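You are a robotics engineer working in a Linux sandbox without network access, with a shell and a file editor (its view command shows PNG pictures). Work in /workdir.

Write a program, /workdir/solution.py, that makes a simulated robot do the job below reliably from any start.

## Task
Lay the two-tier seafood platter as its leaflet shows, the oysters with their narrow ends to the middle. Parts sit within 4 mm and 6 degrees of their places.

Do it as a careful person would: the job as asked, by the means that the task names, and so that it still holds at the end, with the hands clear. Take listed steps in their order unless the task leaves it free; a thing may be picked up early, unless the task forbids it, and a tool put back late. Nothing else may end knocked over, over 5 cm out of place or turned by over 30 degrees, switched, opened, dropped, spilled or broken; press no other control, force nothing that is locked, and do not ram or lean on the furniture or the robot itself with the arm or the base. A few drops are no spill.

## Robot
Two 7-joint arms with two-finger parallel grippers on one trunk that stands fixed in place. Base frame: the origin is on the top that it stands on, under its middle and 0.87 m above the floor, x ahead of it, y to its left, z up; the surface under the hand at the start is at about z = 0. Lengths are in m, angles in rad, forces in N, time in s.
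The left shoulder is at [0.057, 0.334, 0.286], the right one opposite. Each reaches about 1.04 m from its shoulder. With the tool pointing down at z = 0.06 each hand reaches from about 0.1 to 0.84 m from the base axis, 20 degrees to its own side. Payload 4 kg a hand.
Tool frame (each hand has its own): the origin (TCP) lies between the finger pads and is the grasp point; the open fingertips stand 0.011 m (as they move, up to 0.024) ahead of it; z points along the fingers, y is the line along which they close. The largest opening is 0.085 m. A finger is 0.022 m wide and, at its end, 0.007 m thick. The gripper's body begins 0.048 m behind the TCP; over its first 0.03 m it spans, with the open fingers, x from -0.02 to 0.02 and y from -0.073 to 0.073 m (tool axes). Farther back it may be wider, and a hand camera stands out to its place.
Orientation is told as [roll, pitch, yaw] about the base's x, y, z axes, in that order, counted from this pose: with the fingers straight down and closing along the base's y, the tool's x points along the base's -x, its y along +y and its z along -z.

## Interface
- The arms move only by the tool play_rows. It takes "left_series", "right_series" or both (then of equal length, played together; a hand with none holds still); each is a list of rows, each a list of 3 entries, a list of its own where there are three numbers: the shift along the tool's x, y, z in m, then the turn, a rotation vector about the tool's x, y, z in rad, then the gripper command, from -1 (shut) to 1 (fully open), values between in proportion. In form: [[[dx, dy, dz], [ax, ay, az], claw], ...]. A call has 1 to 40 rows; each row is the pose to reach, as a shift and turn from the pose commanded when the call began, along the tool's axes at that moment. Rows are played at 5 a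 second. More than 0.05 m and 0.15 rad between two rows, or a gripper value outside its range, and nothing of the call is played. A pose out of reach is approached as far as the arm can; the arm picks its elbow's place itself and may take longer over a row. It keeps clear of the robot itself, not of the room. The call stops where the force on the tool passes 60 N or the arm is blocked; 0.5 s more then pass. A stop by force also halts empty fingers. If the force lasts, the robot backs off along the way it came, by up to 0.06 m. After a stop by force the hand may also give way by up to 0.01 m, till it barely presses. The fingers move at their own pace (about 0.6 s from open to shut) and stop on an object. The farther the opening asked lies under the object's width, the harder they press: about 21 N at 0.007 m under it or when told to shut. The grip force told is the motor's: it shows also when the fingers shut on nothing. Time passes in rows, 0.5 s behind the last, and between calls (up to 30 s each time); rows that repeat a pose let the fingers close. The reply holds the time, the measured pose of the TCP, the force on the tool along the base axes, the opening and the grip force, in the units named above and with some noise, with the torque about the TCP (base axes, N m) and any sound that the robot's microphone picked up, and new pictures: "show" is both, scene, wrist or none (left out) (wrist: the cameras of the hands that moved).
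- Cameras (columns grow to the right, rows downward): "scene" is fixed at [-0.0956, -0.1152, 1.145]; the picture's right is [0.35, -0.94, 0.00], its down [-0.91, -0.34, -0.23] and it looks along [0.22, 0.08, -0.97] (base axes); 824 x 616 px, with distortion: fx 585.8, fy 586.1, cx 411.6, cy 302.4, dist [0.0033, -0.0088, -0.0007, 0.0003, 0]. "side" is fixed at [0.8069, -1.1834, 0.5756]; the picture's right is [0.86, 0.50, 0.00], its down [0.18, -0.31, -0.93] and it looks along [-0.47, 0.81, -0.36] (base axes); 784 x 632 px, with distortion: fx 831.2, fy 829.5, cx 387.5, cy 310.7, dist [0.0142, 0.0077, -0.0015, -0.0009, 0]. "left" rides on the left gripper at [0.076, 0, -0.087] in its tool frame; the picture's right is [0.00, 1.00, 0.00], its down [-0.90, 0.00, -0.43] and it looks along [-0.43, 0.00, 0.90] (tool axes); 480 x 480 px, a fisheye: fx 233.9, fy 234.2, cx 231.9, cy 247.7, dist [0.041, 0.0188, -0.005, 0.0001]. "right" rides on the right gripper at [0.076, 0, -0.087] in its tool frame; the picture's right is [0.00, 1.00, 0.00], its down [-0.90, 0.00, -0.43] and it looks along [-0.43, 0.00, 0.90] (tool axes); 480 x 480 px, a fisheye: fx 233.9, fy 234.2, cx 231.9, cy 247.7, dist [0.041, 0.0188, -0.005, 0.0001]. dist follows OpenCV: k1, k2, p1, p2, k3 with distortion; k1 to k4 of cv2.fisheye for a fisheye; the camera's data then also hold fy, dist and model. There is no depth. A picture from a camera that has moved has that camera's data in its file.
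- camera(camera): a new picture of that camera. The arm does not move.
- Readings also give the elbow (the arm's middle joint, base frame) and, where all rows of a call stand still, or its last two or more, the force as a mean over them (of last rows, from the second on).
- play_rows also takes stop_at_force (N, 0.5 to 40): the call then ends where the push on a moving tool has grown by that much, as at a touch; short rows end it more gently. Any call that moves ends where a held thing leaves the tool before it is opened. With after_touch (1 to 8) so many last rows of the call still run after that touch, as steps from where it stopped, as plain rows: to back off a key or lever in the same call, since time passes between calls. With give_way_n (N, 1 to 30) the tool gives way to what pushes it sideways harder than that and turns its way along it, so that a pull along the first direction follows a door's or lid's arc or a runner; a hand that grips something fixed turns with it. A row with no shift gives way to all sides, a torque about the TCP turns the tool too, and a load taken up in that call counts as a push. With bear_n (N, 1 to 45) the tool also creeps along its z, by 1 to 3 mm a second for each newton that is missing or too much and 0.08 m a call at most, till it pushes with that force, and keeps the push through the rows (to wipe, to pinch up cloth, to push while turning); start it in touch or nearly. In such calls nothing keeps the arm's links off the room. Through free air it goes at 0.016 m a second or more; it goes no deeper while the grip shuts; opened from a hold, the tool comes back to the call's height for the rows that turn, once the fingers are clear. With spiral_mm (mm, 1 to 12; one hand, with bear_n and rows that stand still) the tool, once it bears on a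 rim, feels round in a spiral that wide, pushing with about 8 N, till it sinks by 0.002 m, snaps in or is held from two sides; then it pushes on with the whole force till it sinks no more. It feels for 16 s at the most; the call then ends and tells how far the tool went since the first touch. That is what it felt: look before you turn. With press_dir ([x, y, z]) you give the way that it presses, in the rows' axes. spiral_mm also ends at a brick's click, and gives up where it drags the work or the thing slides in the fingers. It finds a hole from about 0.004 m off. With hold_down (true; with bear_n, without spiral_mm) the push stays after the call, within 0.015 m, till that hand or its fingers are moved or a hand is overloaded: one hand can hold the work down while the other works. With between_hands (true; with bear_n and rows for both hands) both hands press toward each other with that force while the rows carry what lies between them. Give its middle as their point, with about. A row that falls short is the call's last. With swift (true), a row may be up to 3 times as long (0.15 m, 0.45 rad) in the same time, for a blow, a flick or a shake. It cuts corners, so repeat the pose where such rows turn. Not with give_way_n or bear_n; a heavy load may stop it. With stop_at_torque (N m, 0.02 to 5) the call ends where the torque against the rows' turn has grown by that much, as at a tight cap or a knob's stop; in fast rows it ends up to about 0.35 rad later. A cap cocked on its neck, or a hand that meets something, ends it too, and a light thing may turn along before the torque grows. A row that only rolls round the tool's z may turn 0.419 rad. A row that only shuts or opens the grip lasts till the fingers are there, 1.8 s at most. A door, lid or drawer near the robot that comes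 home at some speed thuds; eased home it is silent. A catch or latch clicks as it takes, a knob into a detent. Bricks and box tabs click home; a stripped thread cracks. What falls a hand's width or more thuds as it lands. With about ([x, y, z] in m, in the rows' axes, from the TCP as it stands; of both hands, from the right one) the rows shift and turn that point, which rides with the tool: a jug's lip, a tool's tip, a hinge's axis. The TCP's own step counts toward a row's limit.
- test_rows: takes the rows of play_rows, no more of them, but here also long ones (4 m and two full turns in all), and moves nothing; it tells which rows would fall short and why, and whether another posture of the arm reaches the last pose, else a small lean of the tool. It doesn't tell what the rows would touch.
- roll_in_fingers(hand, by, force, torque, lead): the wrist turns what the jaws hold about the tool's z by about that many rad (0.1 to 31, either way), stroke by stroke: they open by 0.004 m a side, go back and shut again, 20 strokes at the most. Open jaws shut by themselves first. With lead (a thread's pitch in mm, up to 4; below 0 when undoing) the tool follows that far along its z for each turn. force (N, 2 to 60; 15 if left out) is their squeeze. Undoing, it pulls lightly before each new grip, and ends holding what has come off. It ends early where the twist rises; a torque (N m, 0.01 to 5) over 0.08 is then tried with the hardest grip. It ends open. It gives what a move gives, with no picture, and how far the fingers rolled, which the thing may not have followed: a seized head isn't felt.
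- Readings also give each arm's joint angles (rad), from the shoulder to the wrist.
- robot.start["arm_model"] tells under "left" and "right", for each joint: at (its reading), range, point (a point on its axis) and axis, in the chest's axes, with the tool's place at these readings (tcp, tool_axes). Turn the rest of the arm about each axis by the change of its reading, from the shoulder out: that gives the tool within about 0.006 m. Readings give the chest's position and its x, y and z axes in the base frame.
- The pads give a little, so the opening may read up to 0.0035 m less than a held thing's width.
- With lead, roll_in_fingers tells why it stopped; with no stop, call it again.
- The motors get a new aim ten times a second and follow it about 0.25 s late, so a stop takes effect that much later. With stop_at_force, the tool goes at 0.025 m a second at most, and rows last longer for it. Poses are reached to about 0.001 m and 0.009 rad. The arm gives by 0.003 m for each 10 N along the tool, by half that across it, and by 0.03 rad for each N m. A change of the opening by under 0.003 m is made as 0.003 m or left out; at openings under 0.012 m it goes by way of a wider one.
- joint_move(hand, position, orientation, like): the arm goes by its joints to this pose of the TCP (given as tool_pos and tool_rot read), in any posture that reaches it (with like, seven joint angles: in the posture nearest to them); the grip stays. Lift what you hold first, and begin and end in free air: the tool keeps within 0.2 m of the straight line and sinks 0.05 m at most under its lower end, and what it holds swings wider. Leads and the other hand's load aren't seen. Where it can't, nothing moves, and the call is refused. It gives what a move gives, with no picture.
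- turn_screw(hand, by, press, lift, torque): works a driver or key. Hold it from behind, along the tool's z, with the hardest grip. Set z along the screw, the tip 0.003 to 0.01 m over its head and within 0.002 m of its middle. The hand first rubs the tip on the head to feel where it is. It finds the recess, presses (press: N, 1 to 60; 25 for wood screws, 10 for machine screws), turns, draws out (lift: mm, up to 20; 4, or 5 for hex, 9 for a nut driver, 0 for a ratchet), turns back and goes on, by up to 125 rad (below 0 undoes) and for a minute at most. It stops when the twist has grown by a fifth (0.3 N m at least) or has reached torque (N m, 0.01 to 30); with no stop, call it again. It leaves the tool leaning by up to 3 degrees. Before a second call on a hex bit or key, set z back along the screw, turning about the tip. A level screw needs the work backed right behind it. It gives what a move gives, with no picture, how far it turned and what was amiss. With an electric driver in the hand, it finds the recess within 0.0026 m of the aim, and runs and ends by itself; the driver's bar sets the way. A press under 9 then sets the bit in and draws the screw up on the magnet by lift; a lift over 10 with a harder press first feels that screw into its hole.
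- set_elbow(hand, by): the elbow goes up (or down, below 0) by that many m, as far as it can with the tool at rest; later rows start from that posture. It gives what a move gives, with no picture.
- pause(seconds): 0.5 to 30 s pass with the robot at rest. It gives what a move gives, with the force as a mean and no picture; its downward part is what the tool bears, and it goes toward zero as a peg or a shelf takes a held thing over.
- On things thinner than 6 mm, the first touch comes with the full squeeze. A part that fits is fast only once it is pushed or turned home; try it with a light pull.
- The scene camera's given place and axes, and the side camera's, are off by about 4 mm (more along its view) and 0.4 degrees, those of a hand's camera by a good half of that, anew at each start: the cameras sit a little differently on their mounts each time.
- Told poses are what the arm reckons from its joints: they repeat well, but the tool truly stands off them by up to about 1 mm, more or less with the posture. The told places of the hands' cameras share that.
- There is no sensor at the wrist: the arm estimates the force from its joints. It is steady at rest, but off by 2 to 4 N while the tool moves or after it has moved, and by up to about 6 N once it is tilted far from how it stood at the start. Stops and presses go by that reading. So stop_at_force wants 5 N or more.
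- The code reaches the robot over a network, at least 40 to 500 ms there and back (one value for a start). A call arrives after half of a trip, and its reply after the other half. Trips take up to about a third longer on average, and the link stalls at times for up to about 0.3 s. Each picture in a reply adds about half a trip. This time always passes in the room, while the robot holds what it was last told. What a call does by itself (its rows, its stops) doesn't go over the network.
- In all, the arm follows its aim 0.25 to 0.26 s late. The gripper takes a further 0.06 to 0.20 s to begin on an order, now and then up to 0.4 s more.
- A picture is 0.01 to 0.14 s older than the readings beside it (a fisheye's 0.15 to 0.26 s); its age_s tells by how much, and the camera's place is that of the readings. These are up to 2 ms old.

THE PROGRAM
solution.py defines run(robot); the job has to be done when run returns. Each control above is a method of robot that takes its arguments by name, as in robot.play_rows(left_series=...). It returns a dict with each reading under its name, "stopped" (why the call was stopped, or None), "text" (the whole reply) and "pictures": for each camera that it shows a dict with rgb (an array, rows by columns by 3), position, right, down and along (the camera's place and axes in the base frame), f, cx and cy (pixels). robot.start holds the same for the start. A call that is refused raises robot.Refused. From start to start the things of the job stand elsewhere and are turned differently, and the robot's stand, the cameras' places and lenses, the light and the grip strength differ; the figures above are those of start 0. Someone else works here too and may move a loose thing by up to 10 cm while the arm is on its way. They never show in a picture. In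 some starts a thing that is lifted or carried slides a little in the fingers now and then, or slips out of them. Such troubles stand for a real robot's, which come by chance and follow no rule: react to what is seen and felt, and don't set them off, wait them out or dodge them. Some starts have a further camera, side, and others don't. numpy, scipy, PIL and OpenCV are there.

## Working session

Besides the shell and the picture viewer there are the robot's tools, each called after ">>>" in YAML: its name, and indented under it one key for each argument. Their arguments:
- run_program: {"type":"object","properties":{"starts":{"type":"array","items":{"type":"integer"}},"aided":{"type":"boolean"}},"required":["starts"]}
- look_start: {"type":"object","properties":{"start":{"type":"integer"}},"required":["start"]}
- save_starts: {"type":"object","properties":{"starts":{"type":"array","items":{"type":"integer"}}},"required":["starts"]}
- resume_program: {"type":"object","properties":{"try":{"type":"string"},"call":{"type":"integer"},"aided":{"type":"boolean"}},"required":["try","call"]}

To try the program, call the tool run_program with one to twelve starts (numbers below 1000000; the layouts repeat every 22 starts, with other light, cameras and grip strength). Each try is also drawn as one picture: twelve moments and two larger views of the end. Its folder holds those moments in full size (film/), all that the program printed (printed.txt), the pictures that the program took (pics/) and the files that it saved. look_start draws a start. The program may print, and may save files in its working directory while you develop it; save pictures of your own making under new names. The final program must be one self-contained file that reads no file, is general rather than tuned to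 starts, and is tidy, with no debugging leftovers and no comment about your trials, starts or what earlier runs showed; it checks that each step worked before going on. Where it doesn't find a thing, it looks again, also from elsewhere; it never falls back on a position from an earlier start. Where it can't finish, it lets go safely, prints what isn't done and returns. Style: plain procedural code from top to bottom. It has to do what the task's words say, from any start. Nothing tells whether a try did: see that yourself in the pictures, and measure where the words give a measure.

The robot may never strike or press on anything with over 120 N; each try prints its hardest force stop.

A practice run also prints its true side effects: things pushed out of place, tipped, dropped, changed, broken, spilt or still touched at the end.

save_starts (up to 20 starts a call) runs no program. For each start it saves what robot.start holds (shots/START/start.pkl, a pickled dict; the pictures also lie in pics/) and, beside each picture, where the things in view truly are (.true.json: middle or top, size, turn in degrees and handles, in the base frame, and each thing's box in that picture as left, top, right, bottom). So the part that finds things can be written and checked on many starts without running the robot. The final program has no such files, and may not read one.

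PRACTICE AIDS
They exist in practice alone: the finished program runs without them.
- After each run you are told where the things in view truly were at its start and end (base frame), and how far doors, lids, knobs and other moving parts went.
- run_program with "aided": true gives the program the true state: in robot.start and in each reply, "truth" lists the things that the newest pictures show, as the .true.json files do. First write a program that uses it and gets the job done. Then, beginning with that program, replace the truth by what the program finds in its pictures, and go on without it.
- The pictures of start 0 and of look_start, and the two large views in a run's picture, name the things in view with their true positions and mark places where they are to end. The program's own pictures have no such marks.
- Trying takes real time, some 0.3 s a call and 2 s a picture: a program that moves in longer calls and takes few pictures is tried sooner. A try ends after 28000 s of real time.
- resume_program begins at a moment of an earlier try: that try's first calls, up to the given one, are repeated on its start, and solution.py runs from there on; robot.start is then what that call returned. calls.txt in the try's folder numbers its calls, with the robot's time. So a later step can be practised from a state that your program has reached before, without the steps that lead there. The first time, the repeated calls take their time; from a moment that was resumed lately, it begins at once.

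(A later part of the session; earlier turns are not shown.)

```bash
cd /workdir && cat src/b_fit.py src/c_plan.py src/d_move.py
```

```text
def agreement(view, kind, poses, count=None, tumbled=False):
    """How well a picture shows a thing at each of the poses."""
    eyes = transform(np.linalg.inv(poses), view.pose[None, :3, 3])
    total = np.zeros(len(poses))
    for feature, weight, line in (tumbled_marks if tumbled and kind in SKINS else marks)(kind, eyes)[:count]:
        pixels = project(view, transform(poses, line))
        values = sample(view.features[feature], (pixels[:, 1:] + pixels[:, :-1]) / 2)
        if values.ndim == 3:
            normal = np.diff(pixels, axis=1).view(np.complex64)[..., 0] * -1j
            normal = (normal / (abs(normal) + 1e-6)) ** (2 if feature == "edge" else 1)
            values = values[..., 0] * normal.real + values[..., 1] * normal.imag
        total += (weight * values).mean(1)
    return total


def fit(views, kind, pose, limits, pivot=None, draws=600, tumbled=False):
    """The pose near the given one that agrees best with the views, and its score.

    The limits bound the shift along, and the turn about, the three axes of the
    pivot frame. The search is a differential evolution.
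    """
    pivot = make_pose(pose[:3, 3]) if pivot is None else pivot

    def poses_of(shares):
        return pivot @ make_pose(*np.hsplit(shares * limits, 2)) @ np.linalg.inv(pivot) @ pose

    def scores_of(shares):
        poses = poses_of(shares)
        return np.mean([agreement(view, kind, poses, None, tumbled) for view in views], 0) - 0.015 * (shares ** 2).sum(1)

    random = np.random.default_rng(0)
    swarm = random.uniform(-1, 1, (draws, 6)) * np.sign(limits) * random.choice([0.2, 0.5, 1, 1], (draws, 1))
    scores = scores_of(swarm)
    keep = np.argsort(-scores)[:60]
    swarm, scores = swarm[keep], scores[keep]
    for _ in range(8 * np.count_nonzero(limits)):
        leaders = swarm[random.choice(np.argsort(-scores)[:12], 60)]
        trials = swarm + 0.6 * (leaders - swarm + random.permutation(swarm) - random.permutation(swarm))
        trials = np.clip(trials, -1, 1)
        gains = scores_of(trials)
        better = gains > scores
        swarm[better], scores[better] = trials[better], gains[better]
    return poses_of(swarm)[np.argmax(scores)], scores.max()


def flat_limits(kind, shift, turn=np.pi):
    """Bounds for the fit of a thing that stands upright at a known height."""
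    folds = KINDS[kind].folds if kind in KINDS else 2
    return [shift, shift, 0, 0, 0, 0 if folds == ROUND else min(turn, 1.1 * np.pi / folds)]


def candidates(view, kind, grid):
    """The spots of a grid where a thing of this kind is most likely to stand."""
    rough = np.array([agreement(view, kind, make_pose(row), 2) for row in grid], np.float32)
    peaks = (rough == cv2.dilate(rough, np.ones((13, 13)))) & (rough > (0.1 if kind == "oyster" else 0.2))
    return make_pose(grid[peaks])[np.argsort(-rough[peaks])[:10 if kind == "oyster" else 4]]


# -------------------------------------------------------------- kinematics

WRIST_BACK = 0.309
HAND_BALLS = np.array([
    [0, 0, 0, 0.025], [0, 0.03, -0.005, 0.018], [0, -0.03, -0.005, 0.018],
    [0, 0.048, -0.06, 0.028], [0, -0.048, -0.06, 0.028], [0.076, 0, -0.095, 0.025],
    [0.04, 0, -0.16, 0.042], [0, 0, -0.11, 0.042], [0, 0, -0.17, 0.046],
    [0, 0, -0.24, 0.046], [0, 0, -WRIST_BACK, 0.055]])
MAST = [([0, 0, 0], [0, 0, 0.06], 0.05), ([-0.08, 0, 0.105], [0.062, 0, 0.105], 0.028),
        ([0, 0, 0.11], [-0.2, 0, 0.9], 0.025), ([-0.15, -0.06, 0.85], [-0.15, 0.06, 0.85], 0.08)]


def read_arm(start, hand):
    model = start["arm_model"][hand]
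    chest = make_pose(start["chest position"])
    chest[:3, :3] = np.array(start["chest axes"]).T
    tool = make_pose(model["tcp"], Rotation.from_matrix(np.array(model["tool_axes"]).T).as_rotvec())
    axes = np.array(model["axis"]) @ chest[:3, :3].T
    points = transform(chest, np.array(model["point"]))
    return SimpleNamespace(at=np.array(model["at"]), limits=np.array(model["range"]),
                           axes=axes / np.linalg.norm(axes, axis=1, keepdims=True), points=points,
                           tool=chest @ tool, shoulder=np.r_[points[0, :2], points[1, 2]])


def forward(arm, joints):
    """Tool poses, joint places and joint axes for rows of joint angles."""
    moved = np.tile(np.eye(4), (len(joints), 1, 1))
    step = moved.copy()
    points, axes = [], []
    for point, axis, angle in zip(arm.points, arm.axes, (joints - arm.at).T):
        points.append(moved[:, :3, :3] @ point + moved[:, :3, 3])
        axes.append(moved[:, :3, :3] @ axis)
        step[:, :3, :3] = Rotation.from_rotvec(angle[:, None] * axis).as_matrix()
        step[:, :3, 3] = point - step[:, :3, :3] @ point
        moved = moved @ step
    return moved @ arm.tool, np.stack(points, 1), np.stack(axes, 1)


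def follow(arm, joints, poses, rounds=3):
    """Reach the poses with the least joint motion; also tell what error is left."""
    for _ in range(rounds):
        tool, points, axes = forward(arm, joints)
        turn = Rotation.from_matrix(poses[:, :3, :3] @ tool[:, :3, :3].transpose(0, 2, 1))
        error = np.c_[poses[:, :3, 3] - tool[:, :3, 3], 0.3 * turn.as_rotvec()]
        slopes = np.concatenate([np.cross(axes, tool[:, None, :3, 3] - points), 0.3 * axes], 2)
        normal = slopes.transpose(0, 2, 1) @ slopes + 1e-5 * np.eye(6)
        change = (slopes @ np.linalg.solve(normal, error[..., None]))[..., 0]
        joints = joints + change / np.maximum(1, np.abs(change).max(1, keepdims=True) / 0.6)
    return joints, np.linalg.norm(error, axis=1)


def wrist_of(stances):
    return stances[..., :3] - WRIST_BACK * stance_pose(stances)[..., :3, 2]


def postures(arm, stances, swing):
    """Elbow-up joint angles for the stances, with the elbow swung aside by about swing."""
    offset = wrist_of(stances) - arm.shoulder
    bearing = np.arctan2(offset[:, 1], offset[:, 0])
    signs = np.sign(forward(arm, np.zeros((1, 7)))[2][0].sum(1))
    joints = np.tile([0, 0.7, 0, 1.8, 0, 0.7, 0.0], (len(stances), 1))
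    joints[:, 0], joints[:, 2] = bearing + swing, -1.2 * swing
    tool = forward(arm, joints * signs)[0]
    joints[:, 6] = np.arctan2(-tool[:, 0, 1], tool[:, 1, 1]) - stances[:, 3]
    joints, error = follow(arm, joints * signs, stance_pose(stances), 10)
    return wrap(joints), error


def joint_room(arm, joints):
    room = np.minimum(joints - arm.limits[:, 0], arm.limits[:, 1] - joints)
    return (room * [1, 1, 1, 3, 1, 1, 1]).min(1)


# --------------------------------------------------------------- clearance

def other(hand):
    return "left" if hand == "right" else "right"


def joints_now(job, hand):
    return np.array(job.now[hand + "_joint angles"])


def ball_room(job, hand, centres, radii):
    """Free room between balls on an arm and the robot's body or the edge of the work area."""
    tool, points, _ = forward(job.arms[other(hand)], joints_now(job, other(hand))[None])
    shoulder, elbow, wrist = points[0, [1, 3, 5]]
    rods = MAST + [(arm.shoulder * [1, 1, 0], arm.shoulder, 0.048) for arm in job.arms.values()]
    rods += [(shoulder, elbow, 0.08), (elbow, wrist, 0.08), (wrist, tool[0, :3, 3], 0.11)]
    room = np.full(centres.shape[:-1], np.inf)
    for a, b, radius in rods:
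        along = np.subtract(b, a)
        share = np.clip((centres - a) @ along / (along @ along), 0, 1)
        room = np.minimum(room, np.linalg.norm(centres - a - share[..., None] * along, axis=-1) - radius)
    x, y, z = np.moveaxis(centres, -1, 0)
    spots = np.array([job.middle] + [part.pose[:3, 3] for part in job.parts])
    wall = max(job.middle[1] + 0.56, spots[:, 1].max() + 0.09) - y
    clutter = np.maximum(y - min(job.middle[1] - 0.62, spots[:, 1].min() - 0.1), z - 0.33)
    aside = abs(y - job.middle[1])
    leaflet = np.max([0.87 * (job.middle[0] + 0.175 - x) + 0.5 * z, z - 0.3, aside - 0.29,
                      radii + 0.1 * (aside - radii - 0.14)], 0)
    return (np.min([room, wall, clutter, leaflet], 0) - radii).min(-1)


def arm_room(job, hand, joints):
    tool, points, _ = forward(job.arms[hand], joints)
    links = [points[:, 2], points[:, 3], (points[:, 3] + points[:, 4]) / 2, points[:, 4]]
    centres = np.concatenate([transform(tool, HAND_BALLS[:, :3]), np.stack(links, 1)], 1)
    return ball_room(job, hand, centres, np.r_[HAND_BALLS[:, 3], 0.045, 0.06, 0.05, 0.045])


def body_points(kind):
    """Points on the surface of a part, in its own frame."""
    size = KINDS[kind]
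    if kind == "stand":
        legs = [polar(LEG_CIRCLE, LEG_ANGLES, z) for z in np.arange(0, 0.09, 0.012)]
        return np.vstack(legs + [circle(size.radius, size.height, 32)])
    if kind == "dish":
        return np.vstack([circle(size.radius, size.height, 64), circle(size.radius, 0.012, 32),
                          circle(0.055, 0.005, 24), circle(0.025, 0, 12)])
    rim = shell_line(0.039, 0.023, 1, depth=0)[:-1:2] if kind == "oyster" else circle(size.radius, 1, 20)
    return np.vstack([rim * [share, share, z] for share, z in PROFILES[kind]] + [circle(0.009, size.height, 5)])


def obstacles(job, without=None):
    """Points on the platter and the parts; the space under tall parts counts as filled."""
    platter = [circle(PLATTER_RADIUS, PLATTER_RIM_Z, 120), SOCKETS]
    parts = [transform(part.pose, body_points(part.kind)) for part in job.parts if part is not without]
    points = np.vstack([transform(job.platter, np.vstack(platter))] + parts)
    high = points[points[:, 2] > 0.095][::2]
    return np.vstack([points] + [at_height(high, z) for z in np.arange(0.04, 0.11, 0.02)])


def safe_height(job):
    return max(0.2, obstacles(job)[:, 2].max() + 0.09)


def tip_reach(opening):
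    """How far the fingertips stand ahead of the TCP at this opening."""
    return 0.024 - 0.013 * (max(opening - 0.01, 0) / 0.075) ** 2.2


def hand_room(job, stances, opening, points):
    """Free room between the hand at each stance and the points, the ice or the counter."""
    half, tip = opening / 2, tip_reach(opening)
    boxes = np.array([
        [[-0.011, half - 0.008, tip - 0.04], [0.011, half + 0.007, tip]],
        [[-0.011, half - 0.008, tip - 0.04], [0.011, half + 0.013, tip - 0.02]],
        [[-0.019, -1, -0.048], [0.019, min(half + 0.04, 0.075), tip - 0.039]],
        [[-0.02, -1, -0.1], [0.02, 0.075, -0.048]],
        [[-0.04, -1, -0.3], [0.04, 0.045, -0.078]],
        [[0.04, -1, -0.12], [0.097, 0.018, -0.074]],
        [[0, -1, -0.18], [0.075, 0.047, -0.14]]])
    poses = stance_pose(stances)
    local = transform(np.linalg.inv(poses), points).astype(np.float32)
    local[..., 1] = np.abs(local[..., 1])
    room = np.full(len(stances), 0.1)
    floor = np.where(np.linalg.norm(stances[:, :2] - job.platter[:2, 3], axis=1) < PLATTER_RADIUS, 0.02, 0.003)
    for low, high in boxes.astype(np.float32):
        gap = np.linalg.norm(local - np.clip(local, low, high), axis=-1)
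        corners = np.array([[x, y, high[2]] for x in (low[0], high[0]) for y in (-high[1], high[1])])
        above = (transform(poses, corners)[..., 2].min(1) - floor) * (4 if high[2] > 0 else 1)
        room = np.min([room, gap.min(1, initial=0.1), above], 0)
    return room


# ---------------------------------------------------------------- planning

def squeeze_cost(room, least, plenty):
    """Nothing where there is plenty of room, rising as it shrinks, endless under the least."""
    return np.where(room < least, np.inf, np.clip((plenty - room) / (plenty - least), 0, 1) ** 2)


def stance_cost(job, hand, stances, opening, points):
    reach = np.linalg.norm(wrist_of(stances) - job.arms[hand].shoulder, axis=1)
    balls = transform(stance_pose(stances), HAND_BALLS[:, :3])
    cost = squeeze_cost(reach, 0.252, 0.28) + squeeze_cost(-reach, -0.71, -0.66)
    cost += np.where(np.all(np.abs(stances[:, 4:]) < [1.1, 0.7], 1), 6 * np.abs(stances[:, 5]), np.inf)
    cost += 2 * squeeze_cost(ball_room(job, hand, balls, HAND_BALLS[:, 3]), 0.005, 0.045)
    able = np.isfinite(cost)
    if able.any():
        near = points[np.linalg.norm(points[:, :2] - stances[:, :2].mean(0), axis=1) < 0.25]
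        cost[able] += 2 * squeeze_cost(hand_room(job, stances[able], opening, near), 0.001, 0.018)
    return cost


def posture_cost(job, hand, joints, error):
    cost = squeeze_cost(joint_room(job.arms[hand], joints), 0.08, 0.35)
    cost += squeeze_cost(arm_room(job, hand, joints), 0.003, 0.04)
    return np.where(error < 0.01, cost, np.inf)


def grips(kind, size):
    """The tool poses at which a part can be held, in its own frame."""
    if kind == "stand":
        holds = [(LEG_CIRCLE, at, at + side) for at in (33.75, 56.25) for side in (-90, 90)]
    elif kind == "dish":
        holds = [(size.radius - 0.002, 0, side) for side in (-90, 90)]
    elif size is OYSTER_END_TO_END:
        holds = [(0, 0, yaw) for yaw in (-90, 90)]
    elif kind == "oyster":
        holds = [(0.006, 0, yaw) for yaw in (0, 180)]
    else:
        holds = [(0, 0, yaw) for yaw in np.arange(0, 360 / size.folds, 18)]
    poses = []
    for pitch in np.radians([0, 8, -8, 15, -15, 21, -21, 27, -27, 33, -33, 39, -39, 45, -45, 51]):
        edge = 0.012 * np.sin(pitch) if kind in ("oyster", "dish", "urchin") else 0
        depth = (size.grip_z - size.tip_z - (0.011 - abs(edge)) * abs(np.sin(pitch))) / np.cos(pitch)
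        from_pad = make_pose([edge, 0, depth - tip_reach(size.width)])
        for radius, bearing, yaw in holds:
            pad = np.r_[polar(radius, np.radians(bearing), size.grip_z), np.radians(yaw), pitch, 0]
            poses.append(stance_pose(pad) @ from_pad)
    return np.array(poses)


def carry_way(arm, starts, ends):
    """Stances from start to end that lead the wrist in a bow round the shoulder."""
    share = np.linspace(0, 1, 11)[:, None]
    way = starts + share[..., None] * (ends - starts)
    first, last = [(wrist_of(s) - arm.shoulder) @ [1, 1j, 0] for s in (starts, ends)]
    radius = abs(first + share * (last - first))
    radius += np.maximum(0.38 - radius, 0) * np.sin(np.pi * share)
    bearing = np.angle(first) + share * (np.angle(last) - np.angle(first))
    way[..., :2] += (polar(radius, bearing, 0) + arm.shoulder - wrist_of(way))[..., :2]
    return way


def plan_move(job, part, size, goals, hands):
    """Ways of carrying a part to one of the goal poses, best first."""
    held = grips(part.kind, size)
    turned = np.array([make_pose(turn=2 * np.pi * fold / size.folds * UP) @ held for fold in range(size.folds)])
    picks = as_stance(np.vstack(part.pose @ turned))
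    places = as_stance(np.vstack([np.vstack(goal @ turned) for goal in goals]))
    pairs = np.argwhere(np.subtract.outer(np.arange(len(picks)), np.arange(len(places))) % len(held) == 0)
    outward = np.angle((places[:, :3] - job.platter[:3, 3]) @ [1, 1j, 0])
    blindness = 0.3 * (1 - np.cos(places[:, 3] - outward))
    points = obstacles(job, part)
    plans = []
    for hand in sorted(hands, key=lambda name: name != size.hand):
        extra = 1.5 * (hand != size.hand)
        if plans and min(plan.cost for plan in plans) < extra + 1:
            break
        arm = job.arms[hand]
        pick_cost = stance_cost(job, hand, picks, min(size.width + 0.008, WIDE_OPEN), points)
        pick_cost += np.abs(picks[:, 4]) + np.maximum(-picks[:, 4], 0) + extra
        place_cost = stance_cost(job, hand, places, min(size.width + 0.01, WIDE_OPEN), points) + blindness
        place_cost += np.abs(places[:, 4]) + np.maximum(-places[:, 4], 0)
        i, j = np.tile(pairs, (2, 1)).T
        turn = wrap(places[j, 3] - picks[i, 3])
        turn[len(pairs):] -= np.copysign(2 * np.pi, turn[len(pairs):])
        rough = pick_cost[i] + place_cost[j] + 0.1 * np.abs(turn) ** 1.5
        order = np.argsort(rough)[:min(np.isfinite(rough).sum(), 900)]
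        for begin in range(0, len(order), 60):
            if plans and min(plan.cost for plan in plans) < rough[order[begin]] + 0.7:
                break
            k = np.repeat(order[begin:begin + 60], 3)
            swing = np.tile([0, 0.6, -0.6], len(k) // 3)
            starts, ends = picks[i[k]], places[j[k]]
            ends[:, 3] = starts[:, 3] + turn[k]
            level = np.maximum(starts[:, 2], ends[:, 2]) + 0.05
            way = carry_way(arm, at_height(starts, level), at_height(ends, level))
            joints, error = postures(arm, starts, swing)
            above, above_error = follow(arm, joints, stance_pose(at_height(starts, safe_height(job))), 6)
            cost = np.maximum(posture_cost(job, hand, joints, error), posture_cost(job, hand, above, above_error))
            for stances in [*way, ends, at_height(ends, safe_height(job))]:
                joints, error = follow(arm, joints, stance_pose(stances), 4)
                cost = np.maximum(cost, posture_cost(job, hand, joints, error))
            cost += rough[k] + 0.2 * np.abs(swing)
            plans += [SimpleNamespace(hand=hand, size=size, cost=cost[n], pick=starts[n], place=ends[n],
                                      goal=j[k[n]] // len(picks), joints=above[n])
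                      for n in np.flatnonzero(np.isfinite(cost))]
    return sorted(plans, key=lambda plan: plan.cost)


def goal_pose(job, place):
    kind, bearing, distance = place
    yaw = {"oyster": np.radians(bearing), "urchin": -np.pi / 2}.get(kind, 0)
    return job.platter @ make_pose(polar(distance, np.radians(bearing), KINDS[kind].laid_z), yaw * UP)


def twist_between(old, new):
    change = old[:3, :3].T @ new[:3, :3]
    return np.arctan2(change[1, 0] - change[0, 1], change[0, 0] + change[1, 1])


def turn_between(kind, old, new):
    """The least turn about its own axis that makes a part at one pose look as at the other."""
    folds = KINDS[kind].folds
    return 0 if folds == ROUND else wrap(twist_between(old, new), 2 * np.pi / folds)


def carried_along(stance, kind, old, new):
    """The stance that has the same hold on a part at a new pose as this one has at the old."""
    new = new @ make_pose(turn=(turn_between(kind, old, new) - twist_between(old, new)) * UP)
    moved = as_stance(new @ np.linalg.inv(old) @ stance_pose(stance))
    moved[3] = stance[3] + wrap(moved[3] - stance[3])
    return moved


def backed_off(pose, distance):
    """A tool pose raised as straight up as its jaws allow."""
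    way = UP - pose[2, 1] * pose[:3, 1]
    return shifted(pose, distance * way / np.linalg.norm(way))


def roomy_spots(job, part, crowded):
    """Free spots near a part, at which it leaves more room to take hold of the crowded one."""
    spots = on_floor(job, part.kind, spot_grid(part.pose[:2, 3] - 0.12, part.pose[:2, 3] + 0.12, 0.008)).reshape(-1, 3)
    poses = make_pose(spots) @ make_pose(turn=yaw_of(part.pose) * UP)
    others = KDTree(obstacles(job, part)[:, :2])
    gap = others.query(transform(poses, body_points(part.kind))[..., :2])[0].min(1)
    radius = KINDS[part.kind].radius
    free = np.linalg.norm(spots[:, :2] - job.platter[:2, 3], axis=1) > PLATTER_RADIUS
    free &= (gap > 0.012) & (spots[:, 0] > 0.18) & (ball_room(job, KINDS[part.kind].hand, spots[:, None], radius) > 0.04)
    away = np.linalg.norm(spots[:, :2] - crowded.pose[:2, 3], axis=1)
    merit = np.minimum(gap, 0.025) + (-0.1 if part is crowded else 0.3) * away
    return poses[free][np.argsort(-merit[free])[:12:3]]


def carry_poses(job, part, plan):
    """Tool poses from above the pick to above the place, just clear of what stands below."""
    way = carry_way(job.arms[plan.hand], plan.pick[None], plan.place[None])[:, 0]
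    points = obstacles(job, part)
    if np.all(np.abs(plan.place - plan.pick) < [0.012, 0.012, 0.012, 0.25, 0.25, 0.25]):
        points = points[points[:, 2] < part.pose[2, 3] + 0.022]
    span = 0.07 + 2 * KINDS[part.kind].radius + 0.08 * np.abs(way[:, 4:5])
    near = np.linalg.norm(points[:, :2] - way[:, None, :2], axis=2) < span
    floor = np.where(near, points[:, 2], 0.02).max(1) + 0.015
    lowest = transform(part.pose, np.vstack([body_points(part.kind), 0 * UP]))[:, 2].min()
    return stance_pose(at_height(way, floor + plan.pick[2] - lowest))


def view_stances(target, distance, yaws, pitches):
    """Stances from which a hand's camera sees the target above the fingers."""
    stances = np.array([[*target, yaw, pitch, 0] for yaw in yaws for pitch in pitches])
    sight = np.array([0.076, 0, -0.087]) + distance * np.array([-0.34, 0, 0.94])
    stances[:, :3] -= stance_pose(stances)[:, :3, :3] @ sight
    return stances


def park_stance(job, hand):
    side = 0.38 if hand == "left" else -0.38
    return np.array([0.42, job.platter[1, 3] + side, 0.3, np.sign(side), 0, 0])


# ------------------------------------------------------------------ motion

def tool_now(job, hand):
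    return stance_pose(np.r_[job.now[hand + "_tool_pos"] - job.drift[hand], job.now[hand + "_tool_rot"][::-1]])


def difference(a, b):
    """The shift and the turn, in a's axes, that lead from pose a to pose b."""
    change = np.linalg.inv(a) @ b
    return change[:3, 3], Rotation.from_matrix(change[:3, :3]).as_rotvec()


def as_rows(job, hand, origin, poses):
    claw = float(np.clip(2 * job.opening[hand] / WIDE_OPEN - 1, -1, 1))
    return [[*(entry.tolist() for entry in difference(origin, pose)), claw] for pose in poses]


def eased(way, step):
    """Poses a row apart along the way, with a soft start and a soft end."""
    legs = [difference(a, b) for a, b in zip(way, way[1:])]
    ends = np.cumsum([0] + [max(np.linalg.norm(shift) / step, np.linalg.norm(turn) / 0.13, 1e-6)
                            for shift, turn in legs])
    count = int(np.ceil(ends[-1])) + 3
    speed = np.minimum(np.minimum(np.arange(count) + 1, count - np.arange(count)) / 4, 1)
    poses = []
    for at in np.interp(np.cumsum(speed) / speed.sum() * ends[-1], ends, np.arange(len(ends))):
        leg = min(int(at), len(legs) - 1)
        poses.append(way[leg] @ make_pose(*(np.array(legs[leg]) * (at - leg))))
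    return poses


def glide(job, hand, way, step=0.03, **options):
    """Move the tool through the poses and let it settle; return why it stopped early, if it did."""
    origin = tool_now(job, hand)
    poses = eased([origin, *way], step) + [way[-1]] * 2
    for begin in range(0, len(poses), 40):
        rows = as_rows(job, hand, origin, poses[begin:begin + 40])
        job.now = job.robot.play_rows(**{hand + "_series": rows}, **options)
        if job.now["stopped"]:
            break
        origin = poses[begin + len(rows) - 1]
    return job.now["stopped"]


def arrive(job, hand, way, step=0.03, **options):
    for poses in (way, way[-1:]):
        stopped = glide(job, hand, poses, step, **options)
        shift, turn = map(np.linalg.norm, difference(tool_now(job, hand), way[-1]))
        if stopped or shift > 0.02:
            break
        if shift < 0.002 and turn < 0.025:
            return
    raise Trouble(stopped or f"the {hand} hand fell short")


def in_reach(job, hand, way):
    rows = as_rows(job, hand, tool_now(job, hand), way)
    return "would fall short" not in job.robot.test_rows(**{hand + "_series": rows})["text"]


def set_fingers(job, hand, opening):
    job.opening[hand] = min(opening, WIDE_OPEN)
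    job.now = job.robot.play_rows(**{hand + "_series": as_rows(job, hand, np.eye(4), [np.eye(4)] * 3)})


def rise(job, hand):
    tool = tool_now(job, hand)
    if tool[2, 3] < safe_height(job) - 0.005:
        glide(job, hand, [shifted(tool, (safe_height(job) - tool[2, 3]) * UP)])


def route_room(job, hand, route):
    joints = np.vstack([np.linspace(a, b, 16) for a, b in zip(route, route[1:])])
    heights = forward(job.arms[hand], joints)[0][:, 2, 3]
    return min(arm_room(job, hand, joints).min(), heights.min() - safe_height(job) + 0.06)


def swing_to(job, hand, joints):
    """Take the empty hand to a posture, high above the things on the counter."""
    rise(job, hand)
    arm, now = job.arms[hand], joints_now(job, hand)
    home = postures(arm, park_stance(job, hand)[None], 0)[0][0]
    stops = [[], [np.r_[home[:6], (now[6] + joints[6]) / 2]],
             [np.r_[home[:6], now[6]], np.r_[home[:6], joints[6]]]]
    route = max(stops, key=lambda via: min(route_room(job, hand, [now, *via, joints]), 0.01))
    for posture in route + [joints]:
        stance = as_stance(forward(arm, posture[None])[0][0]).tolist()
        try:
            job.now = job.robot.joint_move(hand=hand, position=stance[:3], orientation=stance[3:][::-1],
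                                           like=posture.tolist())
        except job.robot.Refused as refusal:
            raise Trouble(str(refusal))
        if job.now["stopped"]:
            raise Trouble(job.now["stopped"])


def swing_to_any(job, hand, stances):
    """Go to whichever of the stances is easiest to take up."""
    swing = np.tile([0, 0.6, -0.6], len(stances))
    joints, error = postures(job.arms[hand], np.repeat(stances, 3, 0), swing)
    cost = posture_cost(job, hand, joints, error) + 0.2 * np.abs(swing)
    cost += 0.05 * np.abs(joints - joints_now(job, hand)).max(1)
    if not np.isfinite(cost).any():
        raise Trouble(f"the {hand} arm has no posture for that place")
    swing_to(job, hand, joints[np.argmin(cost)])
    return stances[np.argmin(cost) // 3]


def park(job, hand):
    stance = park_stance(job, hand)
    if np.linalg.norm(tool_now(job, hand)[:3, 3] - stance[:3]) > 0.02:
        swing_to_any(job, hand, stance + np.outer([0, -0.4, 0.4], [0, 0, 0, 1, 0, 0]))
```

```bash
cd /workdir && cat src/e_look.py src/f_main.py
```

```text
# ----------------------------------------------------------------- looking

# Scores of agreement that count as a find anywhere, and where a part is expected.
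SURE, FAIR = 0.56, 0.42
PLATTER_SURE = 0.68


def view_of(job, camera, picture):
    if camera not in HANDS:
        return make_view(picture, camera_pose(picture))
    tool = tool_now(job, camera)
    return make_view(picture, tool @ job.mount[camera], tool, job.now[camera + "_opening"])


def take_picture(job, camera):
    return view_of(job, camera, job.robot.camera(camera=camera)["pictures"][camera])


def slant(view, pose):
    """How far aside of a camera a pose is, for each metre below it."""
    return apart(pose, view.pose) / max(view.pose[2, 3] - pose[2, 3], 0.01)


def look(job, hand):
    """A hand's view. Where it shows the platter or its upper tier, that corrects the arm's own reckoning."""
    job.drift[hand] = np.zeros(3)
    view = take_picture(job, hand)
    kind, landmark = ("dish", goal_pose(job, ("dish", 0, 0))) if laid(job, "dish") else ("platter", job.platter)
    seen, score = fit([view], kind, landmark, [0.005, 0.005, 0, 0, 0, 0])
    view.anchored = score > FAIR and slant(view, landmark) < 2
    if view.anchored:
        job.drift[hand] = (seen - landmark)[:3, 3]
        view.pose, view.tool = shifted(view.pose, -job.drift[hand]), tool_now(job, hand)
    return view


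def look_down(job, hand, x, y, yaws, pitches=(0.15, 0.3, 0.5)):
    """A hand's view of a spot on the counter from high above."""
    park(job, other(hand))
    stance = swing_to_any(job, hand, view_stances([x, y, 0.03], 0.32, yaws, pitches))
    job.opening[hand] = WIDE_OPEN
    arrive(job, hand, [stance_pose(stance)])
    return look(job, hand)


def views_round(job, pose):
    """Views of a pose from one side after another, as far as a hand gets there."""
    hand = "left" if pose[1, 3] > job.platter[1, 3] / 2 else "right"
    job.rounds += 1
    for bearing in job.rounds * 0.7 + np.radians([0, 120, 240, 180, 60, 300]):
        eye = shifted(pose, polar(0.13, bearing, 0))
        if laid(job, "dish") and pose[2, 3] < 0.08 and apart(eye, job.platter) < 0.12:
            continue
        try:
            yield look_down(job, hand, *eye[:2, 3], wrap(bearing + np.linspace(-1.4, 1.4, 8)), (0.25, 0.35, 0.5))
        except Trouble:
            continue


def views_of_counter(job):
    """Views of the counter from ever more places."""
    for hand in HANDS:
        park(job, hand)
    yield take_picture(job, "scene")
    for hand in HANDS:
        yield look(job, hand)
    x, y = job.platter[:2, 3]
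    posts = [("right", 0.17, -0.15), ("right", 0.2, -0.47), ("right", 0.47, y - 0.33), ("right", x, y - 0.15),
             ("left", 0.17, 0.12), ("left", 0.42, y + 0.33), ("left", 0.2, y + 0.4), ("left", x, y + 0.15)]
    job.rounds += 1
    aside = polar(0.04, 2 * job.rounds, 0)
    for hand, x, y in posts:
        try:
            yield look_down(job, hand, x + aside[0], y + aside[1], np.arange(-3, 3, 0.4))
        except Trouble:
            continue


def spot_grid(low, high, step):
    return np.stack(np.meshgrid(np.arange(low[0], high[0], step), np.arange(low[1], high[1], step), 0), -1)[:, :, 0]


# ------------------------------------------------------ finding the platter

def spot_platter(views):
    """The pose at which the platter shows best in any of the views, and its score."""
    grid = spot_grid((0.15, -0.45), (0.65, 0.45), 0.005)
    found = [fit([view], "platter", spot, flat_limits("platter", 0.02), draws=4000)
             for view in views for spot in candidates(view, "platter", grid)]
    return max(found, key=lambda entry: entry[1], default=(None, 0))


def find_platter(job, views):
    pose, score = spot_platter(views)
    if score > PLATTER_SURE:
        job.platter = make_pose(pose[:3, 3], wrap(yaw_of(pose), np.pi) * UP)
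    return score > PLATTER_SURE


def sight_sockets(job, hand):
    """The pixels of the platter's sockets, from two sides and from two heights."""
    middle = job.platter[:3, 3] + SOCKET_Z * UP
    bearing = np.angle((middle - job.arms[hand].shoulder) @ [1, 1j, 0])
    sightings = []
    for yaw in (bearing - np.pi / 2, bearing + np.pi / 2):
        far = swing_to_any(job, hand, view_stances(middle, 0.28, yaw + np.array([0, 0.2, -0.2]), [0.25]))
        for stance in (far, view_stances(middle, 0.16, [far[3]], [far[4]])[0]):
            arrive(job, hand, [stance_pose(stance)])
            view = take_picture(job, hand)
            find_platter(job, [view])
            for socket in SOCKETS:
                pose, score = fit([view], "socket", job.platter @ make_pose(socket), [0.003, 0.003, 0, 0, 0, 0])
                if score > 0.5:
                    sightings.append((view, socket, project(view, pose[:3, 3])))
    return sightings


def calibrate(job, hand):
    """Find just where the platter stands and how a hand's camera sits on its mount."""
    park(job, other(hand))
    job.drift[hand] = np.zeros(3)
    sightings = sight_sockets(job, hand)
    spreads = np.repeat([0.05, 0, 0.2, 0.002, 0.003], [2, 1, 1, 3, 3])

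    def unpack(shares):
        shift, yaw, mount_shift, mount_turn = np.split(shares * spreads, [3, 4, 7])
        return job.platter @ make_pose(shift, yaw * UP), job.mount[hand] @ make_pose(mount_shift, mount_turn)

    def misses(shares):
        platter, mount = unpack(shares)
        errors = []
        for view, socket, pixel in sightings:
            view.pose = view.tool @ mount
            errors.extend(project(view, transform(platter, socket)[0]) - pixel)
        return np.r_[errors, 0.4 * shares]

    shares = np.zeros(len(spreads))
    for _ in range(4):
        slopes = np.array([misses(shares + step) - misses(shares) for step in 0.05 * np.eye(len(shares))]) / 0.05
        shares -= np.linalg.lstsq(slopes.T, misses(shares), rcond=None)[0]
    if len(sightings) < 11 or misses(shares).std() > 0.9:
        raise Trouble("the views of the sockets do not agree")
    job.platter, job.mount[hand] = unpack(shares)
    return job.platter


def measure_platter(job):
    views = [view_of(job, camera, picture) for camera, picture in job.now["pictures"].items()]
    found = find_platter(job, views)
    job.middle = job.platter[:3, 3]
    for _ in range(4):
        try:
            if found or any(find_platter(job, [view]) for view in views_of_counter(job)):
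                mean = (calibrate(job, "left") + calibrate(job, "right")) / 2
                job.platter = make_pose(mean[:3, 3], yaw_of(mean) * UP)
                return
        except Trouble as trouble:
            print(f"Looking for the platter again: {trouble}")
        found = False
    raise Trouble("the platter was not found")


# -------------------------------------------------------- finding the parts

def top_of(part):
    return part.pose[:3] @ [0, 0, KINDS[part.kind].height, 1]


def laid(job, kind):
    return any(part.kind == kind and part.place for part in job.parts)


def missing(job, kind):
    return sum(place[0] == kind for step in LEAFLET for place in step) - sum(part.kind == kind for part in job.parts)


def on_floor(job, kind, spots):
    """The spots at the height at which an upright part would stand there."""
    distance = np.linalg.norm(spots[..., :2] - job.platter[:2, 3], axis=-1)
    raised = kind == "urchin" and laid(job, "dish") or kind == "dish" and laid(job, "stand")
    floors = [KINDS[kind].laid_z if raised else HOLLOW_Z, HOLLOW_Z]
    return at_height(spots, np.select([distance < 0.065, distance < 0.16], floors, KINDS[kind].start_z))


def locate(view, kind, pose, shift, turn):
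    """A resting part's pose and score, at the height and tilt of the given pose."""
    draws = 16000 if kind == "oyster" and turn > 1 else 2400
    pose, score = fit([view], kind, pose, flat_limits(kind, shift, turn), draws=draws)
    return fit([view], kind, pose, flat_limits(kind, 0.003, min(turn, 0.15))) if score > 0.3 else (pose, score)


def locate_leaning(views, part, depth):
    """A part's pose and score at any tilt, and at any depth along the first view's line of sight."""
    top = top_of(part)
    sight = make_pose(top, Rotation.align_vectors([views[0].pose[:3, 3] - top], [UP])[0].as_rotvec())
    pose = fit(views, part.kind, part.pose, [0.006, 0.006, depth, 0.7, 0.7, 0.3], sight, 4000 * len(views))[0]
    return fit(views, part.kind, pose, [0.003, 0.003, 0.006, 0.25, 0.25, 0.15], shifted(sight, top_of(Part(part.kind, pose)) - top))


def turn_play(job, part):
    """How far a part may have turned unseen; the sockets hold the stand's turn."""
    return 0.01 if part.kind == "stand" and apart(part.pose, job.platter) < 0.005 else 0.3


def search(job, view, kind, low, high, leaning):
    """What looks like a part of this kind within the bounds, as (score, part)."""
    found = []
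    grid = on_floor(job, kind, spot_grid(low, high, 0.003 if kind in SEATED else 0.005))
    for spot in candidates(view, kind, grid):
        if slant(view, spot) < 1.5 and (kind in job.handled or apart(spot, job.platter) > PLATTER_RADIUS):
            pose, score = locate(view, kind, spot, 0.016 if kind == "oyster" else 0.007, np.pi)
            found.append((score, Part(kind, pose)))
            if leaning and 0.25 < score < 0.8:
                pose, score = locate_leaning([view], Part(kind, pose), 0.04)
                found.append((score - 0.12, Part(kind, pose)))
    return found


def in_line(view, a, b):
    """Whether two parts are at the same spot of a picture; the stand is seen through."""
    sight, other_sight = top_of(a) - view.pose[:3, 3], top_of(b) - view.pose[:3, 3]
    solid = a.kind == b.kind or "stand" not in (a.kind, b.kind) and (a.kind, b.kind) != ("urchin", "dish")
    return solid and np.linalg.norm(np.cross(sight, other_sight)) < 0.018 * np.linalg.norm(sight)


def notice(job, view, target=None):
    """Bring the loose parts up to date with a view, or only those round a target; return those seen."""
    low, high = np.array([[-0.05, -0.56], [0.7, 0.58]]) + [0, job.platter[1, 3]]
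    found, seen = [], []
    if target:
        low, high = np.maximum(low, target.pose[:2, 3] - 0.16), np.minimum(high, target.pose[:2, 3] + 0.16)
        pose, score = locate(view, target.kind, target.pose, 0.012, turn_play(job, target))
        found.append((max(score + 0.1, SURE) if score > FAIR else score, Part(target.kind, pose)))
    for kind in KINDS:
        if missing(job, kind) or any(part.kind == kind and not part.place for part in job.parts):
            found += search(job, view, kind, low, high, kind in job.handled and missing(job, kind))
    for score, sighting in sorted(found, key=lambda entry: -entry[0]):
        if score < SURE or any(in_line(view, sighting, part) for part in job.parts if part.place or part in seen):
            continue
        unseen = [part for part in job.parts if part.kind == sighting.kind and not part.place and part not in seen]
        part = min(unseen, key=lambda known: apart(known.pose, sighting.pose), default=None)
        if part and apart(part.pose, sighting.pose) < (0.025 if missing(job, part.kind) else 0.13):
            part.doubtful |= apart(part.pose, sighting.pose) > 0.015 or abs(part.pose - sighting.pose)[2, 3] > 0.002
            part.pose = sighting.pose
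            seen.append(part)
        elif missing(job, sighting.kind):
            sighting.doubtful = sighting.kind in job.handled
            job.parts.append(sighting)
            seen.append(sighting)
    return seen


def survey(job, views, at_least=1):
    """Go through the views until every part is found; tell whether that came about."""
    for count, view in enumerate(views, 1):
        notice(job, view)
        if count >= at_least and not any(missing(job, kind) for kind in KINDS):
            return True
    return False


def examine(job, part):
    """Find from several sides how a part lies that may be tilted or rest on something."""
    kind, middle, shown = part.kind, part.pose[:2, 3], []
    for view in views_round(job, part.pose):
        pose, score = locate(view, kind, part.pose, 0.008, turn_play(job, part))
        found = [(score + 0.1, Part(kind, pose))] + search(job, view, kind, middle - 0.06, middle + 0.06, True)
        found = [(score, sighting) for score, sighting in found if score > FAIR + 0.05
                 and not any(in_line(view, sighting, known) for known in job.parts if known is not part)]
        if found:
            shown.append((*max(found, key=lambda entry: entry[0]), view))
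        if len(shown) == 3:
            break
    part.doubtful = False
    if len(shown) < 2:
        return False
    _, sightings, views = zip(*sorted(shown, key=lambda entry: -entry[0]))
    leaning, gain = max((locate_leaning(views[n:] + views[:n], sighting, 0.04) for n, sighting in enumerate(sightings)),
                        key=lambda entry: entry[1])
    yaw = yaw_of(part.pose if turn_play(job, part) < 0.1 else leaning)
    upright = make_pose(on_floor(job, kind, top_of(Part(kind, leaning))), yaw * UP)
    upright, score = fit(views, kind, upright, flat_limits(kind, 0.004, turn_play(job, part)))
    part.pose = leaning if gain > score + 0.08 else upright
    return max(gain, score) > FAIR


def misplacement(job, part, place):
    """How far a part is from its place, as a share of what the task allows."""
    goal = goal_pose(job, place)
    turn = 0 if part.kind == "stand" else turn_between(part.kind, part.pose, goal)
    return max(apart(part.pose, goal) / 0.004, abs(part.pose[2, 3] - goal[2, 3]) / 0.004,
               abs(turn) / np.radians(6), tilt_of(part.pose) / np.radians(6))


def shows_in_place(job, view, part):
    pose, score = locate(view, part.kind, goal_pose(job, part.place), 0.01, 0.25)
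    return score > SURE and misplacement(job, Part(part.kind, pose), part.place) < 0.65


def inspect(job):
    """Look at the platter from all sides; a part that is not in its place counts as loose again."""
    unseen = [part for part in job.parts if part.place and part.kind != "stand"]
    before = job.platter
    for hand, bearing in (("right", -1.1), ("left", 2.1), ("left", 0.9), ("right", -2.2)):
        eye = shifted(before, polar(0.17 if laid(job, "dish") else 0.12, bearing, 0))
        view = look_down(job, hand, *eye[:2, 3], bearing + np.linspace(-0.8, 0.8, 7), [0.35])
        if not view.anchored and find_platter(job, [view]):
            for part in job.parts:
                part.doubtful |= apart(part.pose, before) < PLATTER_RADIUS
                if part.place:
                    part.pose = job.platter @ np.linalg.inv(before) @ part.pose
            raise Trouble("the platter has been moved")
        unseen = [part for part in unseen if not shows_in_place(job, view, part)]
        if not unseen:
            return
    for part in unseen:
        if not examine(job, part):
            job.parts.remove(part)
        elif misplacement(job, part, part.place) > 0.75:
            part.place = None
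# ---------------------------------------------------------------- handling

def holding(job, plan):
    opening = job.now[plan.hand + "_opening"]
    pressing = job.now[plan.hand + "_gripper_force"] > 3
    return pressing and plan.size.squeeze + 0.001 < opening < plan.size.width + 0.008


def alike(a, b):
    differences = np.abs([a.pick - b.pick, a.place - b.place])
    return a.hand == b.hand and np.all(differences < [0.03, 0.03, 0.03, 0.3, 0.15, 0.15])


def approach(job, part, size, goals):
    """Choose how to carry a part to one of the goals, and bring that hand above it."""
    park(job, other(size.hand))
    plans = plan_move(job, part, size, goals, [size.hand])
    if not plans or plans[0].cost > 3.5:
        park(job, size.hand)
        plans = plan_move(job, part, size, goals, HANDS)
    for _ in range(6):
        if not plans:
            break
        plan = min(plans, key=lambda plan: plan.cost + sum(alike(plan, failed) for failed in job.failed))
        plans = [rest for rest in plans if not alike(rest, plan)]
        job.failed.append(plan)
        try:
            swing_to(job, plan.hand, plan.joints)
        except Trouble:
            continue
        if in_reach(job, plan.hand, [stance_pose(plan.pick), *carry_poses(job, part, plan), stance_pose(plan.place)]):
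            return plan
    return None


def take_hold(job, part, plan):
    """Come down on a part, looking twice on the way, and close the fingers on it."""
    hand, kind, planned = plan.hand, part.kind, part.pose
    spare = hand_room(job, plan.pick[None], plan.size.width + 0.008, obstacles(job, part))[0]
    set_fingers(job, hand, plan.size.width + np.clip(0.004 + spare, 0.007, 0.016))
    for last in (False, True):
        seen = part in notice(job, look(job, hand), part)
        if last and not seen:
            raise Trouble(f"the {kind} is no longer there")
        pick = carried_along(plan.pick, kind, planned, part.pose)
        room = hand_room(job, pick[None], job.opening[hand], obstacles(job, part))[0]
        if part.doubtful or abs(pick[3] - plan.pick[3]) > 0.15 or room <= 0:
            raise Trouble(f"things round the {kind} have moved")
        way = [backed_off(stance_pose(pick), distance) for distance in ((0.035, 0) if last else (0.045,))]
        arrive(job, hand, way, 0.005, stop_at_force=10)
    plan.pick = pick
    set_fingers(job, hand, plan.size.squeeze)
    pose, score = fit([look(job, hand)], kind, part.pose, flat_limits(kind, 0.005, min(turn_play(job, part), 0.1)))
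    if not holding(job, plan) or score < 0.3:
        raise Trouble(f"the grip on the {kind} is not good")
    part.pose = pose


def pose_in_hand(view, kind, held):
    """A held part's pose in the tool's frame; it counts as no more tilted unless the view clearly says so."""
    pose = view.tool @ held
    pads = view.tool @ make_pose([0, 0, 0.01])
    if kind in SEATED:
        steady, score = fit([view], kind, pose, [0.002, 0.002, 0.002, 0.04, 0.04, 0.07], pads, draws=1500)
    else:
        steady, score = locate(view, kind, pose, 0.008, 0.1)
    slid, gain = fit([view], kind, pose, [0.012, 0.003, 0.012, 0.08, 0.6, 0.2], pads, draws=8000)
    if gain > max(score + (0.08 if kind in SEATED else 0.15), 0.35):
        return np.linalg.inv(view.tool) @ slid
    return np.linalg.inv(view.tool) @ steady if score > 0.3 else held


def lower(job, plan, stance):
    """Move a held part above a stance and lower it until it touches; return how far short that was."""
    hand = plan.hand
    arrive(job, hand, [stance_pose(at_height(stance, max(tool_now(job, hand)[2, 3], stance[2] + 0.008)))], 0.015)
    if holding(job, plan):
        glide(job, hand, [shifted(stance_pose(stance), -0.012 * UP)], 0.003, stop_at_force=6)
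    if not holding(job, plan):
        raise Trouble("the part has slipped out")
    return tool_now(job, hand)[2, 3] - stance[2]


def set_down(job, part, plan, goal):
    """Aim the held part at the goal and lower it, and do so anew until it rests there."""
    hand, kind = plan.hand, part.kind
    view = look(job, hand)
    if not view.anchored and spot_platter([view])[1] > PLATTER_SURE > agreement(view, "platter", job.platter[None]):
        raise Trouble("the platter is no longer there")
    for aside in [0 * UP, *circle(0.003, 0, 6)] if kind in SEATED else [0 * UP] * 3:
        plan.held = pose_in_hand(view, kind, plan.held)
        place = carried_along(plan.place, kind, stance_pose(plan.place) @ plan.held, shifted(goal, aside))
        short = lower(job, plan, place)
        if kind in SEATED and short < 0.005:
            return
        if kind not in SEATED:
            view = look(job, hand)
            pose, score = locate(view, kind, goal, 0.01, 0.2)
            if score < FAIR or apart(pose, goal) < 0.0017 and abs(turn_between(kind, pose, goal)) < 0.04:
                return
            plan.held = np.linalg.inv(view.tool) @ pose
        arrive(job, hand, [shifted(tool_now(job, hand), 0.012 * UP)], 0.01)
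        view = look(job, hand)
    if kind in SEATED:
        raise Trouble(f"the {kind} does not go down into its seat")
    lower(job, plan, place)


def carry(job, part, plan, goal):
    """Take the held part over to the goal; put it back if it cannot be set down there."""
    hand = plan.hand
    plan.held = np.linalg.inv(tool_now(job, hand)) @ part.pose
    way = carry_poses(job, part, plan)
    job.handled.add(part.kind)
    try:
        arrive(job, hand, way[:1], 0.015)
        if part.kind in SEATED:
            plan.held = pose_in_hand(look(job, hand), part.kind, plan.held)
        arrive(job, hand, way[1:])
        set_down(job, part, plan, goal)
    except Trouble:
        if holding(job, plan):
            nearest = np.argmin([apart(pose, tool_now(job, hand)) for pose in way])
            glide(job, hand, way[nearest::-1])
            lower(job, plan, carried_along(plan.pick, part.kind, stance_pose(plan.pick) @ plan.held, part.pose))
        raise
    finally:
        pose = tool_now(job, hand) @ plan.held
        part.pose = make_pose(on_floor(job, part.kind, pose[:3, 3]), yaw_of(pose) * UP)


def move_part(job, part, plan, goal):
    """Pick a part up, put it down at the goal and see where it has come to rest."""
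    hand = plan.hand
    try:
        take_hold(job, part, plan)
        carry(job, part, plan, goal)
    finally:
        part.doubtful = True
        if job.opening[hand] == plan.size.squeeze:
            set_fingers(job, hand, max(plan.size.width, job.now[hand + "_opening"] - 0.004) + 0.01)
        glide(job, hand, [backed_off(tool_now(job, hand), 0.045)], 0.012)
    pose, score = locate(look(job, hand), part.kind, part.pose, 0.008, turn_play(job, part))
    if score > (FAIR if part.kind in SEATED else SURE):
        part.pose, part.doubtful = pose, False


# ----------------------------------------------------------------- the job

def make_room(job, crowded):
    """Shift a part that cannot be taken to its place, or one of its neighbours."""
    near = [part for part in job.parts
            if (not part.place or part.kind == crowded.kind) and apart(part.pose, crowded.pose) < 0.2]
    for part in sorted(near, key=lambda part: apart(part.pose, crowded.pose)):
        for size in [KINDS[part.kind]] + [OYSTER_END_TO_END] * (part.kind == "oyster"):
            spots = roomy_spots(job, part, crowded)
            plan = len(spots) and approach(job, part, size, spots)
            if plan:
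                part.place = None
                move_part(job, part, plan, spots[plan.goal])
                part.doubtful = True
                return
    raise Trouble(f"the {crowded.kind} cannot be reached")


def make_sure(job, part):
    """Clear up any doubt about how a part lies; search round the spot if it is gone."""
    if part.doubtful and not examine(job, part):
        job.parts.remove(part)
        survey(job, views_round(job, part.pose))
        raise Trouble(f"the {part.kind} is not where it was")


def lay_one(job, places):
    """Lay one part in one of the free places of a step."""
    for part in [part for part in job.parts if not part.place]:
        make_sure(job, part)
    loose = [part for part in job.parts if not part.place and part.kind in [place[0] for place in places]]
    loose.sort(key=lambda part: (top_of(part)[2] < KINDS[part.kind].height + 0.007,
                                 apart(part.pose, make_pose(job.arms[KINDS[part.kind].hand].shoulder))))
    for part in loose:
        fitting = [place for place in places if place[0] == part.kind]
        fitting = [place for place in fitting if apart(goal_pose(job, place), part.pose) < 0.02] or fitting
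        place = fitting[0]
        if misplacement(job, part, place) < 0.5:
            break
        plan = approach(job, part, KINDS[part.kind], [goal_pose(job, place) for place in fitting])
        if plan:
            place = fitting[plan.goal]
            move_part(job, part, plan, goal_pose(job, place))
            make_sure(job, part)
            break
    else:
        return make_room(job, loose[0])
    job.tries[place] = job.tries.get(place, 0) + 1
    if misplacement(job, part, place) > min(0.42 + 0.08 * job.tries[place], 0.75):
        part.doubtful = True
        raise Trouble(f"the {part.kind} is not in its place yet")
    part.place = place
    job.failed.clear()


def free_places(job):
    """The places that are still empty, step by step."""
    steps = [[place for place in step if place not in [part.place for part in job.parts]] for step in LEAFLET]
    return [step for step in steps if step]


def find_parts(job):
    for _ in range(3):
        if survey(job, views_of_counter(job), 3):
            return
    raise Trouble("not found: " + ", ".join(kind for kind in KINDS if missing(job, kind)))


def lay_platter(job):
    measure_platter(job)
    checked, troubles = True, 0
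    for _ in range(80):
        if any(missing(job, kind) for kind in KINDS):
            find_parts(job)
        steps = free_places(job)
        try:
            if not checked:
                inspect(job)
                checked = True
            elif not steps:
                return
            else:
                lay_one(job, steps[0])
                checked, troubles = len(free_places(job)) == len(steps), 0
        except Trouble as trouble:
            checked, troubles = False, troubles + 1
            if troubles > 6:
                raise
            print(f"Trying again: {trouble}")
    raise Trouble("too many attempts")


def run(robot):
    job = SimpleNamespace(robot=robot, now=robot.start, platter=make_pose([0.36, 0, 0]), parts=[],
                          handled=set(), failed=[], tries={}, rounds=0,
                          arms={hand: read_arm(robot.start, hand) for hand in HANDS},
                          opening=dict.fromkeys(HANDS, WIDE_OPEN), drift=dict.fromkeys(HANDS, np.zeros(3)))
    job.mount = {hand: np.linalg.inv(tool_now(job, hand)) @ camera_pose(robot.start["pictures"][hand])
                 for hand in HANDS}
    try:
        lay_platter(job)
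    except Trouble as trouble:
        print(f"Stopping: {trouble}")
    for hand in HANDS:
        try:
            park(job, hand)
        except Trouble as trouble:
            print(f"The {hand} hand stays where it is: {trouble}")
    left = [place[0] for step in free_places(job) for place in step]
    print("Not laid: " + ", ".join(left) if left else "The platter is laid.")
```

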